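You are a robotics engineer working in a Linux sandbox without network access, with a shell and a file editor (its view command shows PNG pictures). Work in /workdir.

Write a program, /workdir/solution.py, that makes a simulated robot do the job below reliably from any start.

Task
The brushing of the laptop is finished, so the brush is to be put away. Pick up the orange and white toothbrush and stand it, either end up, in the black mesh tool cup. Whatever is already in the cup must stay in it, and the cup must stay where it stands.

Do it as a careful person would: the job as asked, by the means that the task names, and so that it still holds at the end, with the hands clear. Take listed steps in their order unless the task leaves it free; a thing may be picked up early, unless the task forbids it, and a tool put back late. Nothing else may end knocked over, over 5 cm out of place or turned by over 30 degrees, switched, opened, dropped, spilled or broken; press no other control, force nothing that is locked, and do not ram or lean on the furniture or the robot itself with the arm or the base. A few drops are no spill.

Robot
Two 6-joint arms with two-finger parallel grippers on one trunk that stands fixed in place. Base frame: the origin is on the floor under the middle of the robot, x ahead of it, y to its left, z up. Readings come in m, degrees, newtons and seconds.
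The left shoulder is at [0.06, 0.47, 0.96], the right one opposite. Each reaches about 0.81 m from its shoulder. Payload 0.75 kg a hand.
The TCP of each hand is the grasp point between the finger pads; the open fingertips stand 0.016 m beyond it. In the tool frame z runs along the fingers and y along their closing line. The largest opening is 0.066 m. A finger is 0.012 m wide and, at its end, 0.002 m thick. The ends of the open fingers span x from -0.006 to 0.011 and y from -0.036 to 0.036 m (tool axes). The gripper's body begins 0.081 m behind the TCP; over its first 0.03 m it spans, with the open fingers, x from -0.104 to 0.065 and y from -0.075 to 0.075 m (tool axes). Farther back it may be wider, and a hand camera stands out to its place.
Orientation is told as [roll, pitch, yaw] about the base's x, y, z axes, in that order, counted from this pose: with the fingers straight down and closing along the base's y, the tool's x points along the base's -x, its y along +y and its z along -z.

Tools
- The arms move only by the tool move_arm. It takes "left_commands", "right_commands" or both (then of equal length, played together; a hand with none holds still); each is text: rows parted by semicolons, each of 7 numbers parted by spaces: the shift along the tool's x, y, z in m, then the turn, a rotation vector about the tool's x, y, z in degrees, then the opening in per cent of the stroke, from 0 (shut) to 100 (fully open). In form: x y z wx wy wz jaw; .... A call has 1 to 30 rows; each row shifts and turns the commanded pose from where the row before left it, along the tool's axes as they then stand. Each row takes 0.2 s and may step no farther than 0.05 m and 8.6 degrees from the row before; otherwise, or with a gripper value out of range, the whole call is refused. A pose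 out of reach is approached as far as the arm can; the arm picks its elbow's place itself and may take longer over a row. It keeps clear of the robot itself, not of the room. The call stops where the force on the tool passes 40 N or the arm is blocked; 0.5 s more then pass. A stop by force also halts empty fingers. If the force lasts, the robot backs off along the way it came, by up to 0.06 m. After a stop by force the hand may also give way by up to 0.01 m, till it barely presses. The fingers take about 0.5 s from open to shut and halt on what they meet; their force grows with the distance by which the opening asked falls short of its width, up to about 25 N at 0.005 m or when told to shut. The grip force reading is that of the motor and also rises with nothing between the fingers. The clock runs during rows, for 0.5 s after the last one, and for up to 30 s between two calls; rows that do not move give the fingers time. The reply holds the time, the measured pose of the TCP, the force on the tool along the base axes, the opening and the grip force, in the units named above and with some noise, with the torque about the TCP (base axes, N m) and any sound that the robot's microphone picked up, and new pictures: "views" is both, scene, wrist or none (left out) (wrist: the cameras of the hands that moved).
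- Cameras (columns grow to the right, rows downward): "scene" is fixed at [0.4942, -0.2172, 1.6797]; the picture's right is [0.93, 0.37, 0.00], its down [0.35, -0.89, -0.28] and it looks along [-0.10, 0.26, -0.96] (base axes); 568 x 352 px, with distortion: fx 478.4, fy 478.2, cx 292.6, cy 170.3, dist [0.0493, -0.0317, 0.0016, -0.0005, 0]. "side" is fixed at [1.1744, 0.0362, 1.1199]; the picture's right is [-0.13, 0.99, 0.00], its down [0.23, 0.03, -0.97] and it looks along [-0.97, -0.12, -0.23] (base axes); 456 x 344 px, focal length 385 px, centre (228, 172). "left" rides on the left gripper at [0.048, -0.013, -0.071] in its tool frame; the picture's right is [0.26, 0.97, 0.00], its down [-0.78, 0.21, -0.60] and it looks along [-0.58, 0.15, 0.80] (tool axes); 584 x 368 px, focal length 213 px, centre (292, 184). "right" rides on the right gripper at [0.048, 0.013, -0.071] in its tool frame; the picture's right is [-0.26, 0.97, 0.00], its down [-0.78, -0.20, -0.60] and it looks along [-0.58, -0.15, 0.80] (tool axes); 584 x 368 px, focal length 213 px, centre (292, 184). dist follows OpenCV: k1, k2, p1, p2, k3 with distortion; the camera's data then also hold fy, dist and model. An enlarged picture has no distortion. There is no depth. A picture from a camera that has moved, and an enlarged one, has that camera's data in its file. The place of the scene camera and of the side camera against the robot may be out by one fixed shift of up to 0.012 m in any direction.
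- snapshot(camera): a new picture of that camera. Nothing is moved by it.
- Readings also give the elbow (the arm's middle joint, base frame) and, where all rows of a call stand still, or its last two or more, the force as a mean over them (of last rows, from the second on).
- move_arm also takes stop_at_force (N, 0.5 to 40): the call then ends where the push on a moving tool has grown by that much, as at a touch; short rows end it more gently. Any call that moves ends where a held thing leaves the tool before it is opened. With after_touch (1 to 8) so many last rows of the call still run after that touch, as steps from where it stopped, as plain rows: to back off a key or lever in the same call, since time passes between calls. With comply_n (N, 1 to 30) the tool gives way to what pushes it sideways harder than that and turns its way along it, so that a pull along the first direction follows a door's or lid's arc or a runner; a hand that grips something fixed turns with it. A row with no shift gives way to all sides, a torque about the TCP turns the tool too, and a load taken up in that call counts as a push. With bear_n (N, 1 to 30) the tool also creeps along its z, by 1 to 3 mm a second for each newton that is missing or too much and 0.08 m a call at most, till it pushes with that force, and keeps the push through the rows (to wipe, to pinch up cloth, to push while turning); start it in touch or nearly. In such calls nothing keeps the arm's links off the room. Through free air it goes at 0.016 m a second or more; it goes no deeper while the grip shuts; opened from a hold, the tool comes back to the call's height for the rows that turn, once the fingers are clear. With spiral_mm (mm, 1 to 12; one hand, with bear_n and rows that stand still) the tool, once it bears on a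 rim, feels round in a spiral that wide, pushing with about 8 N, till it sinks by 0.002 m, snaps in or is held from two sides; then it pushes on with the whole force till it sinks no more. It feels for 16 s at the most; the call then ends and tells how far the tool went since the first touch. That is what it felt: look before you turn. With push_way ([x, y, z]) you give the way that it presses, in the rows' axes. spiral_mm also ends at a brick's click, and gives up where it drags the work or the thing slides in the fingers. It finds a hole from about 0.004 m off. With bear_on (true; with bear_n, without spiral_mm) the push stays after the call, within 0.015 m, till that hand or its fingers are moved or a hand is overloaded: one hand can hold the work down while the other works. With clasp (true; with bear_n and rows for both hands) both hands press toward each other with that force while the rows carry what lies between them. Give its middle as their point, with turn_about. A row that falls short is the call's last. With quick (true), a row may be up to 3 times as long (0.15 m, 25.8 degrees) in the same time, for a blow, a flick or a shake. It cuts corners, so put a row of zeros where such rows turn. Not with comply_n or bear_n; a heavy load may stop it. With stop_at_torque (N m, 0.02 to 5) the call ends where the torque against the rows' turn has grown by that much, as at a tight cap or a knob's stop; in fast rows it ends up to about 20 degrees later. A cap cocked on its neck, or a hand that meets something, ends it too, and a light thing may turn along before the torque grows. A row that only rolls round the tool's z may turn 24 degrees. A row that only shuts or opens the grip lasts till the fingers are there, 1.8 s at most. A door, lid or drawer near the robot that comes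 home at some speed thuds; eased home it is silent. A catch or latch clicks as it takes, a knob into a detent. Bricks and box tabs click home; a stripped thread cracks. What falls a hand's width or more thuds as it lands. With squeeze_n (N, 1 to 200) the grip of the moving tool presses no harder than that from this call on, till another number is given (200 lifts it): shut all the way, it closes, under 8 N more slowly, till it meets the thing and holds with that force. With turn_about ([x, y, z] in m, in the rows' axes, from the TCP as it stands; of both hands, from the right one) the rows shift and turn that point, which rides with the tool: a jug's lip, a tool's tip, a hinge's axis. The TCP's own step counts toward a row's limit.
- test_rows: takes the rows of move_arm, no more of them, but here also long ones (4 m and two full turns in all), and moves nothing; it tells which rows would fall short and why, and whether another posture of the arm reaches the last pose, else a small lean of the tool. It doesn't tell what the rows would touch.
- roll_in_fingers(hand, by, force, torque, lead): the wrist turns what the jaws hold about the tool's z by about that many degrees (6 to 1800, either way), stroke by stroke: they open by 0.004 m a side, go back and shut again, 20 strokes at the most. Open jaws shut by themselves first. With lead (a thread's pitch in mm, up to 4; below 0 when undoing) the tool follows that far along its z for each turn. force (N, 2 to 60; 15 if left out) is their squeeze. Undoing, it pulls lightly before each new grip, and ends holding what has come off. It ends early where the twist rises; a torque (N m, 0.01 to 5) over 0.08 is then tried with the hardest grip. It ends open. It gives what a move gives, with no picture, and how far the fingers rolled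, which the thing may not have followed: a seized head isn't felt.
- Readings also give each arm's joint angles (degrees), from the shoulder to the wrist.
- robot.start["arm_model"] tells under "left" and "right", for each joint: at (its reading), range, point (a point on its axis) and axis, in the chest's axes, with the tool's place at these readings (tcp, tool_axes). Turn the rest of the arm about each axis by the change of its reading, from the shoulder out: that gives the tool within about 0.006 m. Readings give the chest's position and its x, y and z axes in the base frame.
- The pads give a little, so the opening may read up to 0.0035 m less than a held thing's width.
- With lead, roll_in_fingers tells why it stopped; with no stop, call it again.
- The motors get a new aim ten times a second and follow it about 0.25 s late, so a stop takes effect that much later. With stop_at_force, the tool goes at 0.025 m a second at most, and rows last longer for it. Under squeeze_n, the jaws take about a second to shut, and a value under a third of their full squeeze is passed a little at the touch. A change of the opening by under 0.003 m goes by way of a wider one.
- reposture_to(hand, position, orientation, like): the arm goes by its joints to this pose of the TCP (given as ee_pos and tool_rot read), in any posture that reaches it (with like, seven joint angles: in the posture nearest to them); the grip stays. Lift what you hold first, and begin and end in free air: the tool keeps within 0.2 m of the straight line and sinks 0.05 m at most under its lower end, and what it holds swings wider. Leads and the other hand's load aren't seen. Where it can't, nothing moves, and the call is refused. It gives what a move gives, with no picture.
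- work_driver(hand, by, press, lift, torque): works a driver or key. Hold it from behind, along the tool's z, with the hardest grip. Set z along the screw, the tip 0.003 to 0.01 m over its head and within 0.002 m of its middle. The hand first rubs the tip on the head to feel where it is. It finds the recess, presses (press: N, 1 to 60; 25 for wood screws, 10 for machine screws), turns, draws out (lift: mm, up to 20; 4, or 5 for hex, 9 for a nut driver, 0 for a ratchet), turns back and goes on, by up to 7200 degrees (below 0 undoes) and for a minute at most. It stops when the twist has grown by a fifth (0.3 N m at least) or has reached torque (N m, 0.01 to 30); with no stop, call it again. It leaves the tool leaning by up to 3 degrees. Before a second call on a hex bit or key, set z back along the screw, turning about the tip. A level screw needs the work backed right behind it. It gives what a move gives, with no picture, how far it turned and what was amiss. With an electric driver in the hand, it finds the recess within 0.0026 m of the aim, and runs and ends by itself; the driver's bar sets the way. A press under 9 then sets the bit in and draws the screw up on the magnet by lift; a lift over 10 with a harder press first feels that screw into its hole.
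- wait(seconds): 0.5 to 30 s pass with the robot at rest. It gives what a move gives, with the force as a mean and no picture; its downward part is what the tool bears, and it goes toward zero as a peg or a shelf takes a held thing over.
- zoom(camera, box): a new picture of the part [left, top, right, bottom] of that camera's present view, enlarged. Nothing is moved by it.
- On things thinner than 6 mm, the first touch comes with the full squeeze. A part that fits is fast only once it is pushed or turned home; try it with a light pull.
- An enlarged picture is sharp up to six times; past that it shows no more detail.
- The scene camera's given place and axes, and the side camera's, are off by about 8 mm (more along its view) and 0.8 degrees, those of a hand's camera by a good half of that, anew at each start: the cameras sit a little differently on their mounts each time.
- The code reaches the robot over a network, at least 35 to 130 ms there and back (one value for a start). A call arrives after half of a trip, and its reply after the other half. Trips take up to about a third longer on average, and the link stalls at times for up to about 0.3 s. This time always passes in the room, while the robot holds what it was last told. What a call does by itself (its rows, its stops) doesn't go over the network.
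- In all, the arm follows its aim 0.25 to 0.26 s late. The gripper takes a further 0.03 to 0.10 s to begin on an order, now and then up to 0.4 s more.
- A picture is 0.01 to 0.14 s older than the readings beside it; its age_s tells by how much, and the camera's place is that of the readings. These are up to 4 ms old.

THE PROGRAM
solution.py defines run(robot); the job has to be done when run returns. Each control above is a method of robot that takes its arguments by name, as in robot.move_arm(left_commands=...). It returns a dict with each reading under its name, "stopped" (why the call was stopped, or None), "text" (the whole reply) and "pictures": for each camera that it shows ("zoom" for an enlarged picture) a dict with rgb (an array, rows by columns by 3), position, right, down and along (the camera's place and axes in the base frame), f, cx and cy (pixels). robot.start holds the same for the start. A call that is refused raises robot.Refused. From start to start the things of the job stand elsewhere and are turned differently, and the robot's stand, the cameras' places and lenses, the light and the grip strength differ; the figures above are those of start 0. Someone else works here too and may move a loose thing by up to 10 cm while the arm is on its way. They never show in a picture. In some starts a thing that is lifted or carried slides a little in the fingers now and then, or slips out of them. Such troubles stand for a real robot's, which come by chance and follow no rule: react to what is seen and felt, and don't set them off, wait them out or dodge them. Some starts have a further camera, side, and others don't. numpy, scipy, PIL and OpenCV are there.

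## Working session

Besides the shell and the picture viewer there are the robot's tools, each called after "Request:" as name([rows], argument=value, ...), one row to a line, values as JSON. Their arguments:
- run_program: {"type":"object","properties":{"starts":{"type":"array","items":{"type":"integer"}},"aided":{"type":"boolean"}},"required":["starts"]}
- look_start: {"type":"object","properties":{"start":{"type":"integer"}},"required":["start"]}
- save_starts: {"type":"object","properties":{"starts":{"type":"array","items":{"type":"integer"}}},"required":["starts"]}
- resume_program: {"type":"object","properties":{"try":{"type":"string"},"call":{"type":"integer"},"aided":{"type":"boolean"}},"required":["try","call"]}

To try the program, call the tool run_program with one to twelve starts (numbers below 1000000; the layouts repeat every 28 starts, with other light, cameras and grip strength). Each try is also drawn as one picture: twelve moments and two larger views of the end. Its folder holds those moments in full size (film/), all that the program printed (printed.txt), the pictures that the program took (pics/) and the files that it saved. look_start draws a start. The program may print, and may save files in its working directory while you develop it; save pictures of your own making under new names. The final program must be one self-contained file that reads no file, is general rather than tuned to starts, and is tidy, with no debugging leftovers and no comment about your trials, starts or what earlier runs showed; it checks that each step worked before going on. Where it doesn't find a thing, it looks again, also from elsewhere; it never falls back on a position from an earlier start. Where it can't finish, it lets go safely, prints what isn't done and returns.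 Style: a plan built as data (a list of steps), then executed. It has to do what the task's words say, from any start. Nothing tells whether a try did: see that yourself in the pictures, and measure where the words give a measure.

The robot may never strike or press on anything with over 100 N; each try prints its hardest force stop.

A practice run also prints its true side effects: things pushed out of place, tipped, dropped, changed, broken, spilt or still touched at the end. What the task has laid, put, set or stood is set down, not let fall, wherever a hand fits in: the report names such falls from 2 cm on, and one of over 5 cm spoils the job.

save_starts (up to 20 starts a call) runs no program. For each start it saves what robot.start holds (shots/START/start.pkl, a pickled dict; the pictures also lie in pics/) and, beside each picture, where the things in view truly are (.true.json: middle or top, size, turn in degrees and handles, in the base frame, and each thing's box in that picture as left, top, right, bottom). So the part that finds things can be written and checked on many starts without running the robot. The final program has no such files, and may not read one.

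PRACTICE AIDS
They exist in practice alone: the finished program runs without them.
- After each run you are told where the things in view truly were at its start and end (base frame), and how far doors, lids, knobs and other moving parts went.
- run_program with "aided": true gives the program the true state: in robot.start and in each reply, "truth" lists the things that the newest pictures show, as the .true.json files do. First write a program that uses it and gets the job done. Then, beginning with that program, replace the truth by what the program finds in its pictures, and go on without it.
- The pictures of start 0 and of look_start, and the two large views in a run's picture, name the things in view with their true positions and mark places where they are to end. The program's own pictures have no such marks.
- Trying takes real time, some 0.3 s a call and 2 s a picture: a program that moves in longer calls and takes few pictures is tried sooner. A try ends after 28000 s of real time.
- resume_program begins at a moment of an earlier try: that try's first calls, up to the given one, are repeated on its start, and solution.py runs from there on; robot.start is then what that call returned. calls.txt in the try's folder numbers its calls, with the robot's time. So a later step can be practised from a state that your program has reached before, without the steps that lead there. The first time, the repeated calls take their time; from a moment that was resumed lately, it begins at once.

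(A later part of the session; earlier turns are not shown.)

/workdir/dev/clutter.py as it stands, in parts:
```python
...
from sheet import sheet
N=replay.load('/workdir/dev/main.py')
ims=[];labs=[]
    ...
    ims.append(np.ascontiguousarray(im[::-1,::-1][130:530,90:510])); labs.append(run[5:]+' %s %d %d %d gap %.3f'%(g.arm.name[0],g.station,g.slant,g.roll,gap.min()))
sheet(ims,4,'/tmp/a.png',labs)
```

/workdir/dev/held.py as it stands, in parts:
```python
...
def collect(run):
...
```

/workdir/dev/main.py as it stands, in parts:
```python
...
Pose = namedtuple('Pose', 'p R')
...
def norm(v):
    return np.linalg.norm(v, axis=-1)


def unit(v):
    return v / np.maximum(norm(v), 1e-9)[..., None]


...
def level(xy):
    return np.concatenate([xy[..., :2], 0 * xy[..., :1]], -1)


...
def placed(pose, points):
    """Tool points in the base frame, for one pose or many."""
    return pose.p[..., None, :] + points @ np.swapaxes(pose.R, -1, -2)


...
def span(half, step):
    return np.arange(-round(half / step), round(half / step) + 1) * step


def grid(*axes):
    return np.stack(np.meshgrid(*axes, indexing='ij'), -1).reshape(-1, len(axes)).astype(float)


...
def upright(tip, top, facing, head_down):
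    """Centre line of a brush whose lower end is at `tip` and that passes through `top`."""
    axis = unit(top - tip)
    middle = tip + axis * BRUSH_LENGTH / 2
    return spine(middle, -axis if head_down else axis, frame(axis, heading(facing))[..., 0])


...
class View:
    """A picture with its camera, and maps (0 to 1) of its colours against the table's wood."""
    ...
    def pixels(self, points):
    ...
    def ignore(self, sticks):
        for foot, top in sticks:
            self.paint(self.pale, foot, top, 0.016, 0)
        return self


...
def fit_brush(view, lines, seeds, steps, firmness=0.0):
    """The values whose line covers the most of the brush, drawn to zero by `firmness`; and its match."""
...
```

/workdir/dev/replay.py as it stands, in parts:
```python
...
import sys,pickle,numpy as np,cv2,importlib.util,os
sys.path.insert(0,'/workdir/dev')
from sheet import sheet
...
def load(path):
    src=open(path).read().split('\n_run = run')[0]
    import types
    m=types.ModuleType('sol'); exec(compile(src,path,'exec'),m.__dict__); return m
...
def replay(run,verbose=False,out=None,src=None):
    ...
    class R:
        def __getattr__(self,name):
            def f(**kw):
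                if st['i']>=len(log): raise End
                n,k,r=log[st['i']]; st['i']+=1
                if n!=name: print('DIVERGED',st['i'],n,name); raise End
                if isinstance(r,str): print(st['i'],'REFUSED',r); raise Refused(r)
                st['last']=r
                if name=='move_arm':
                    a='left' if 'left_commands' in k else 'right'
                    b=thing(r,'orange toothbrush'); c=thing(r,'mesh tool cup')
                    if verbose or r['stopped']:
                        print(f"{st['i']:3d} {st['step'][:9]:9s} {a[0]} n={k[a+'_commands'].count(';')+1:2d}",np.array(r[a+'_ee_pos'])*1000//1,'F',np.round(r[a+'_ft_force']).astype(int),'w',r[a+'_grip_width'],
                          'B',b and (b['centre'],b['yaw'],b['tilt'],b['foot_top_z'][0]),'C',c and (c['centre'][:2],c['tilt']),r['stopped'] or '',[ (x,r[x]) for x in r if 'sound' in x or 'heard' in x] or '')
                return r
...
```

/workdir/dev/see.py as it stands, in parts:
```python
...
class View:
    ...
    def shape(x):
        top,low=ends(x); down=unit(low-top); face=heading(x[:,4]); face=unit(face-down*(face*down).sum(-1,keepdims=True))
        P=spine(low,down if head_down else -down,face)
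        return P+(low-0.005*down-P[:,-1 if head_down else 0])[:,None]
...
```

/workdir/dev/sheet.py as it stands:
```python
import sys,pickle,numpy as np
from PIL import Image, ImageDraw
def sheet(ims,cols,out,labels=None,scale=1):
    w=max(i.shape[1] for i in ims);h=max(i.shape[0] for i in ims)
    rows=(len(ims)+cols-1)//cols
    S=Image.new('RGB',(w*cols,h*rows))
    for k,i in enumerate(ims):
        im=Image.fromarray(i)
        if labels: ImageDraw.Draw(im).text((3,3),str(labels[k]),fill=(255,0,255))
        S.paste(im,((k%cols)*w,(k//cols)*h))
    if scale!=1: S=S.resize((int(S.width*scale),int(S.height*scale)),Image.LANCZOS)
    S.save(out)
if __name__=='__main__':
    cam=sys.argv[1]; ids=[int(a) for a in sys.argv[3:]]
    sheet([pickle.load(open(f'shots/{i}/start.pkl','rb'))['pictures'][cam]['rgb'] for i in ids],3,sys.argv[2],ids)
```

```bash
cd /workdir && cat > dev/evalheld.py <<'E'
import sys; sys.path.insert(0,'/workdir/dev')
import replay,held,numpy as np,cv2
from sheet import sheet
N=replay.load('dev/main.py')
def find(view, pinch, tip, head_down):
    def ends(x):
        top = pinch + N.level(x[..., 2:4])
        return top + N.unit(tip + N.level(x) - top) * N.norm(tip - pinch), top
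    def lines(x):
        return N.upright(*ends(x), x[:, 4], head_down)
    seeds = N.grid(*[N.span(0.06, 0.006)] * 2, *[N.span(0.024, 0.006)] * 2, [0, 90, 180, 270])
    best, match = N.fit_brush(view, lines, seeds, [0.005] * 4 + [60], np.array([8, 8, 60, 60, 0]))
    seen_tip, seen_pinch = ends(best)
    return seen_pinch, seen_tip, match, lines(best[None])[0]
ims=[];labs=[]
for run in sys.argv[1:]:
    rec=held.collect(run)
    if not rec['looks']: continue
    tipT,shift=rec['tip'],rec['shift']
    print(run,'hd',rec['hd'],rec['arm'],'L %.0f'%(1000*N.norm(tipT-N.PINCH)))
    for k,l in enumerate(rec['looks']):
        pose=N.Pose(l['p'],l['R'])
        pinch,tip=N.placed(pose,np.array([N.PINCH,tipT]))+shift
        v=N.View(l['picture'],l['spot']).ignore(l['sticks'])
        sp,st,m,line=find(v,pinch,tip,rec['hd'])
        t=l['true']
        ax=N.unit(sp-st)
        mid=st+ax*0.095
        off=(l['cup']-np.array(l['truecup']['centre']))[:2] if l['truecup'] else 0
        print('  sight %4.0f m %.2f'%(1000*l['sight'],m),'dp',((sp-pinch)*1000).round()[:2],'dt',((st-tip)*1000).round(),'lean %2.0f'%np.degrees(np.arccos(ax[2])),
              t and 'ztip err %3.0f'%(1000*(st[2]-t['foot_top_z'][0])), t and ('mid err',((mid-t['centre']-np.r_[off*np.ones(2),0])*1000).round()),'F',np.round(l['F']))
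        im=l['picture']['rgb'].copy()
        for u in v.pixels(np.linspace(pinch,tip,8)): cv2.circle(im,(int(u[0]),int(u[1])),1,(0,0,255),-1)
        for u in v.pixels(line[::2]): cv2.circle(im,(int(u[0]),int(u[1])),1,(0,255,0),-1)
        cv2.circle(im,tuple(v.pixels(sp).astype(int).tolist()),3,(255,0,255),1)
        h,w=im.shape[:2]; im=cv2.resize(im[:,max(0,w//2-h//2):w//2+h//2],(300,300))
        ims.append(im);labs.append(f'{run[9:]} {k} {m:.2f}')
        if m>0.35 and l['sight']>-0.005:
            shift=shift+sp-pinch; tipT=N.PINCH+pose.R.T@(st-sp)
sheet(ims,6,'/tmp/a.png',labs)
E
time python3 dev/evalheld.py runs/007_* runs/008_* runs/009_*
```

```text
runs/007_start12 hd False right L 135
  sight   22 m 0.73 dp [ 3. -7.] dt [-14. -21.  -2.] lean 20 ztip err  15 ('mid err', array([-2., -1., 11.])) F [3. 5. 5.]
  sight   25 m 0.72 dp [0. 1.] dt [ 2. -1.  1.] lean 22 ztip err  17 ('mid err', array([-1.,  0., 12.])) F [0. 3. 5.]
  sight   23 m 0.75 dp [ 0. -1.] dt [-1. -1. -0.] lean 22 ztip err  15 ('mid err', array([-1.,  1., 10.])) F [1. 4. 5.]
runs/007_start2 hd True left L 125
  sight   20 m 0.64 dp [24.  6.] dt [  2. -11.  16.] lean 41 ztip err   2 ('mid err', array([ -6.,  -6., -14.])) F [ 3. -2.  4.]
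  sight   49 m 0.69 dp [0. 0.] dt [10.  5. -7.] lean 34 ztip err  -3 ('mid err', array([ -3.,  -5., -14.])) F [ 3. -3.  4.]
  sight   34 m 0.83 dp [11.  5.] dt [19.  8. -4.] lean 30 ztip err  -6 ('mid err', array([  4.,  -3., -14.])) F [ 23. -15.  -6.]
  sight   22 m 0.83 dp [-1.  1.] dt [ 4.  3. -2.] lean 29 ztip err  -8 ('mid err', array([  4.,  -1., -15.])) F [ 20. -14.  -5.]
  sight   22 m 0.79 dp [-1. -4.] dt [-11.  -5.   0.] lean 21 ztip err -16 ('mid err', array([  9.,   0., -19.])) F [-16.  14.  -2.]
  sight    7 m 0.85 dp [-2.  0.] dt [ 4.  2. -1.] lean 20 ztip err -15 ('mid err', array([  8.,   0., -19.])) F [ 4. -4.  5.]
  sight    6 m 0.68 dp [0. 0.] dt [ 5.  4. -1.] lean 17 ztip err -15 ('mid err', array([ 10.,   1., -17.])) F [ 2. -3.  4.]
runs/008_start10 hd False left L 145
  sight   21 m 0.55 dp [ 3. -1.] dt [-9.  6. -3.] lean  8 ztip err   1 ('mid err', array([1., 1., 0.])) F [ 12. -19.   4.]
  sight   17 m 0.50 dp [0. 0.] dt [12. 12.  2.] lean 12 ztip err   4 ('mid err', array([4., 4., 1.])) F [ 2. -5.  5.]
  sight    9 m 0.52 dp [5. 8.] dt [-13. -13.  -2.] lean  7 ztip err   3 ('mid err', array([3., 2., 1.])) F [ 2. -5.  5.]
runs/008_start2 hd True left L 125
  sight    9 m 0.83 dp [ 5. 12.] dt [0. 6. 3.] lean 24 ztip err   6 ('mid err', array([-2.,  2.,  1.])) F [0. 0. 4.]
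  sight   13 m 0.88 dp [1. 0.] dt [ 5.  2. -1.] lean 22 ztip err   6 ('mid err', array([1., 3., 2.])) F [ 3. -2.  5.]
  sight    6 m 0.82 dp [1. 0.] dt [ 5.  1. -1.] lean 20 ztip err   5 ('mid err', array([3., 2., 1.])) F [ 6. -3.  3.]
  sight    7 m 0.73 dp [-2.  0.] dt [-5.  1. -0.] lean 20 ztip err   7 ('mid err', array([1., 3., 3.])) F [ 1. -2.  4.]
runs/008_start4 hd False left L 125
  sight   22 m 0.77 dp [-13.  -1.] dt [ -8. -16.   7.] lean 34 ztip err   7 ('mid err', array([-3.,  2.,  0.])) F [  9. -24.  -3.]
  sight   27 m 0.79 dp [ 3. -1.] dt [-0. -2. -1.] lean 34 ztip err   7 ('mid err', array([-1.,  1., -0.])) F [ 3. -8.  5.]
  sight   23 m 0.72 dp [-3.  0.] dt [ 0. -1.  2.] lean 33 ztip err   9 ('mid err', array([-3.,  2.,  1.])) F [ 2. -6.  3.]
runs/008_start8 hd True left L 125
  sight   21 m 0.57 dp [-18. -12.] dt [  1. -12.   9.] lean 30 ztip err   5 ('mid err', array([ 1.,  0., -2.])) F [ 16. -28.  -1.]
  sight   28 m 0.58 dp [-3. -3.] dt [1. 0. 2.] lean 32 ztip err   9 ('mid err', array([-1., -1.,  0.])) F [ 2. -6.  5.]
  sight   24 m 0.64 dp [1. 0.] dt [-2. -1. -2.] lean 29 ztip err   9 ('mid err', array([ 0., -1.,  2.])) F [ 2. -2.  5.]
runs/008_start9 hd True right L 145
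  sight   20 m 0.80 dp [-4.  2.] dt [ 5. -8.  4.] lean 18 ztip err   6 ('mid err', array([-1.,  1.,  2.])) F [14. 26.  4.]
  sight   27 m 0.81 dp [0. 0.] dt [ 0.  1. -0.] lean 18 ztip err   7 ('mid err', array([-1.,  1.,  3.])) F [ 6. 12.  4.]
  sight   25 m 0.81 dp [0. 0.] dt [ 0.  1. -0.] lean 17 ztip err   6 ('mid err', array([-1.,  1.,  3.])) F [3. 7. 3.]
runs/009_start32 hd False left L 145
  sight   21 m 0.71 dp [-7.  1.] dt [2. 3. 2.] lean 15 ztip err   5 ('mid err', array([3., 7., 2.])) F [ 14. -29.  -0.]
  sight   27 m 0.70 dp [0. 0.] dt [8. 0. 2.] lean 20 ztip err   8 ('mid err', array([6., 9., 4.])) F [ 13. -27.  -1.]
  sight   21 m 0.67 dp [-1. -3.] dt [-0.  0.  0.] lean 14 ztip err   8 ('mid err', array([5., 7., 5.])) F [ 3. -8.  2.]
runs/009_start33 hd False right L 145
  sight   22 m 0.69 dp [-4. -3.] dt [9. 3. 4.] lean 24 ztip err   1 ('mid err', array([ 2., -2., -6.])) F [10. 18.  4.]
  sight   33 m 0.72 dp [-3.  0.] dt [-2.  1.  0.] lean 24 ztip err   2 ('mid err', array([-0., -2., -6.])) F [ 6. 15.  3.]
  sight   16 m 0.64 dp [10.  0.] dt [-24.   8.  -5.] lean  2 ztip err  -8 ('mid err', array([ 5., -3., -9.])) F [-13. -20.  -5.]
runs/009_start36 hd True left L 145
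  sight   22 m 0.69 dp [-11.   2.] dt [17.  2. 17.] lean 38 ztip err  33 ('mid err', array([-5., -2., 19.])) F [ 26. -24.   7.]
  sight   24 m 0.71 dp [ -7. -13.] dt [  1. -46.  14.] lean 39 ztip err  16 ('mid err', array([-3., -4.,  7.])) F [ 4. -7.  5.]
  sight   34 m 0.78 dp [1. 0.] dt [1. 0. 0.] lean 39 ztip err  21 ('mid err', array([ 0., -4., 11.])) F [ 2. -6.  4.]
  sight    0 m 0.67 dp [ 7. 11.] dt [15. 16.  2.] lean 17 ztip err   9 ('mid err', array([ 0., -0.,  5.])) F [-17.  25.  -3.]
  sight   22 m 0.80 dp [-3. -6.] dt [-8. -7. -2.] lean 26 ztip err  12 ('mid err', array([-2., -4.,  6.])) F [-10.  17.  -2.]
  sight   15 m 0.80 dp [-1.  0.] dt [-2. -1.  0.] lean 26 ztip err  12 ('mid err', array([-1., -3.,  7.])) F [ 2. -4.  6.]
  sight    0 m 0.74 dp [5. 6.] dt [9. 7. 1.] lean 15 ztip err   9 ('mid err', array([ 0., -3.,  6.])) F [-19.  26.  -4.]
  sight   17 m 0.76 dp [-4. -5.] dt [-1. -8.  2.] lean 29 ztip err  17 ('mid err', array([ 1., -3., 10.])) F [ 13. -15.  -2.]
  sight   20 m 0.71 dp [-5.  1.] dt [-1. -6.  4.] lean 34 ztip err  23 ('mid err', array([-1., -3., 14.])) F [ 2. -5.  5.]
  sight   -0 m 0.69 dp [5. 5.] dt [-0. 13. -2.] lean 16 ztip err  10 ('mid err', array([-7.,  5.,  7.])) F [-13.  15.  -2.]
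  sight   19 m 0.78 dp [7. 4.] dt [13.  5.  1.] lean 27 ztip err  22 ('mid err', array([-2., -3., 17.])) F [-15.   7.  -2.]
  sight   17 m 0.79 dp [0. 0.] dt [-3.  1. -1.] lean 26 ztip err  21 ('mid err', array([-1., -3., 17.])) F [ 6. -3.  4.]
  sight    1 m 0.75 dp [-2.  4.] dt [5. 0. 2.] lean 16 ztip err  17 ('mid err', array([-8.,  5., 13.])) F [-15.  10.  -1.]
  sight    5 m 0.77 dp [ 8. -5.] dt [21. -2.  6.] lean 32 ztip err  16 ('mid err', array([ 2., -2.,  5.])) F [ 21. -28.   6.]
  sight   19 m 0.81 dp [-1.  0.] dt [-4. -2. -2.] lean 30 ztip err  13 ('mid err', array([-0., -3.,  4.])) F [  5. -10.   8.]
  sight   -7 m 0.73 dp [0. 4.] dt [-7.  6. -1.] lean 16 ztip err  13 ('mid err', array([-1., -3.,  9.])) F [-8.  9. -1.]
runs/009_start43 hd True right L 145
  sight   22 m 0.65 dp [ 9. 10.] dt [ 4.  8. -1.] lean 11 ztip err   6 ('mid err', array([5., 3., 4.])) F [12. 16.  4.]
  sight   20 m 0.68 dp [-1.  0.] dt [-1. -6.  0.] lean 13 ztip err   6 ('mid err', array([2., 1., 4.])) F [1. 2. 8.]
  sight   13 m 0.68 dp [1. 0.] dt [6. 4. 0.] lean 14 ztip err   7 ('mid err', array([6., 3., 4.])) F [-10. -14.  -4.]
  sight   17 m 0.71 dp [ 0. -2.] dt [ 3. -1.  1.] lean 14 ztip err   6 ('mid err', array([6., 1., 3.])) F [6. 6. 3.]
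runs/009_start55 hd False left L 150
  sight   24 m 0.73 dp [-9. -4.] dt [18. -6. 13.] lean 33 ztip err  24 ('mid err', array([ 2., -9., 15.])) F [ 26. -25.   6.]
  sight   23 m 0.74 dp [-3.  4.] dt [ 1. -9.  5.] lean 27 ztip err  14 ('mid err', array([ 0., -3.,  6.])) F [ 21. -29.   6.]
  sight   32 m 0.79 dp [-1. -1.] dt [-6.  5. -4.] lean 24 ztip err  11 ('mid err', array([-1., -0.,  4.])) F [ 17. -25.   4.]
  sight   16 m 0.74 dp [3. 0.] dt [7. 1. 1.] lean 19 ztip err  10 ('mid err', array([ 1., -5.,  4.])) F [-21.  28.  -7.]
runs/009_start62 hd True right L 160
  sight   23 m 0.68 dp [-2. -4.] dt [9. 4. 7.] lean 30 ztip err  16 ('mid err', array([1., 1., 9.])) F [12. 14.  1.]
  sight   36 m 0.72 dp [1. 3.] dt [-1.  1. -2.] lean 30 ztip err  14 ('mid err', array([2., 2., 8.])) F [2. 2. 7.]
  sight   -6 m 0.71 dp [-5. -7.] dt [ -4. -11.   1.] lean 13 ztip err  15 ('mid err', array([-1.,  2., 12.])) F [-14. -14.  -4.]
runs/009_start67 hd True left L 145
  sight   32 m 0.72 dp [-1. -6.] dt [ 8. -3.  3.] lean 24 ztip err  10 ('mid err', array([ 0., -4.,  5.])) F [  7. -15.   6.]
  sight   36 m 0.71 dp [-3.  1.] dt [-0.  0.  1.] lean 25 ztip err  11 ('mid err', array([-2., -3.,  5.])) F [  8. -16.   4.]
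  sight   17 m 0.70 dp [ 1. -1.] dt [-2. -0. -1.] lean 12 ztip err   7 ('mid err', array([-1., -3.,  5.])) F [-17.  26.  -5.]
runs/009_start73 hd True right L 160
  sight   19 m 0.77 dp [-5.  0.] dt [3. 3. 2.] lean 16 ztip err  12 ('mid err', array([-1., -2.,  8.])) F [-10. -21.  -9.]
  sight   23 m 0.74 dp [-1.  1.] dt [1. 0. 1.] lean 17 ztip err  13 ('mid err', array([-0., -1.,  9.])) F [5. 5. 5.]
  sight   18 m 0.77 dp [ 0. -1.] dt [-5.  2. -1.] lean 11 ztip err  11 ('mid err', array([-1., -1.,  8.])) F [-10. -14.  -1.]
real	1m12.868s
user	1m6.453s
sys	0m9.374s
```

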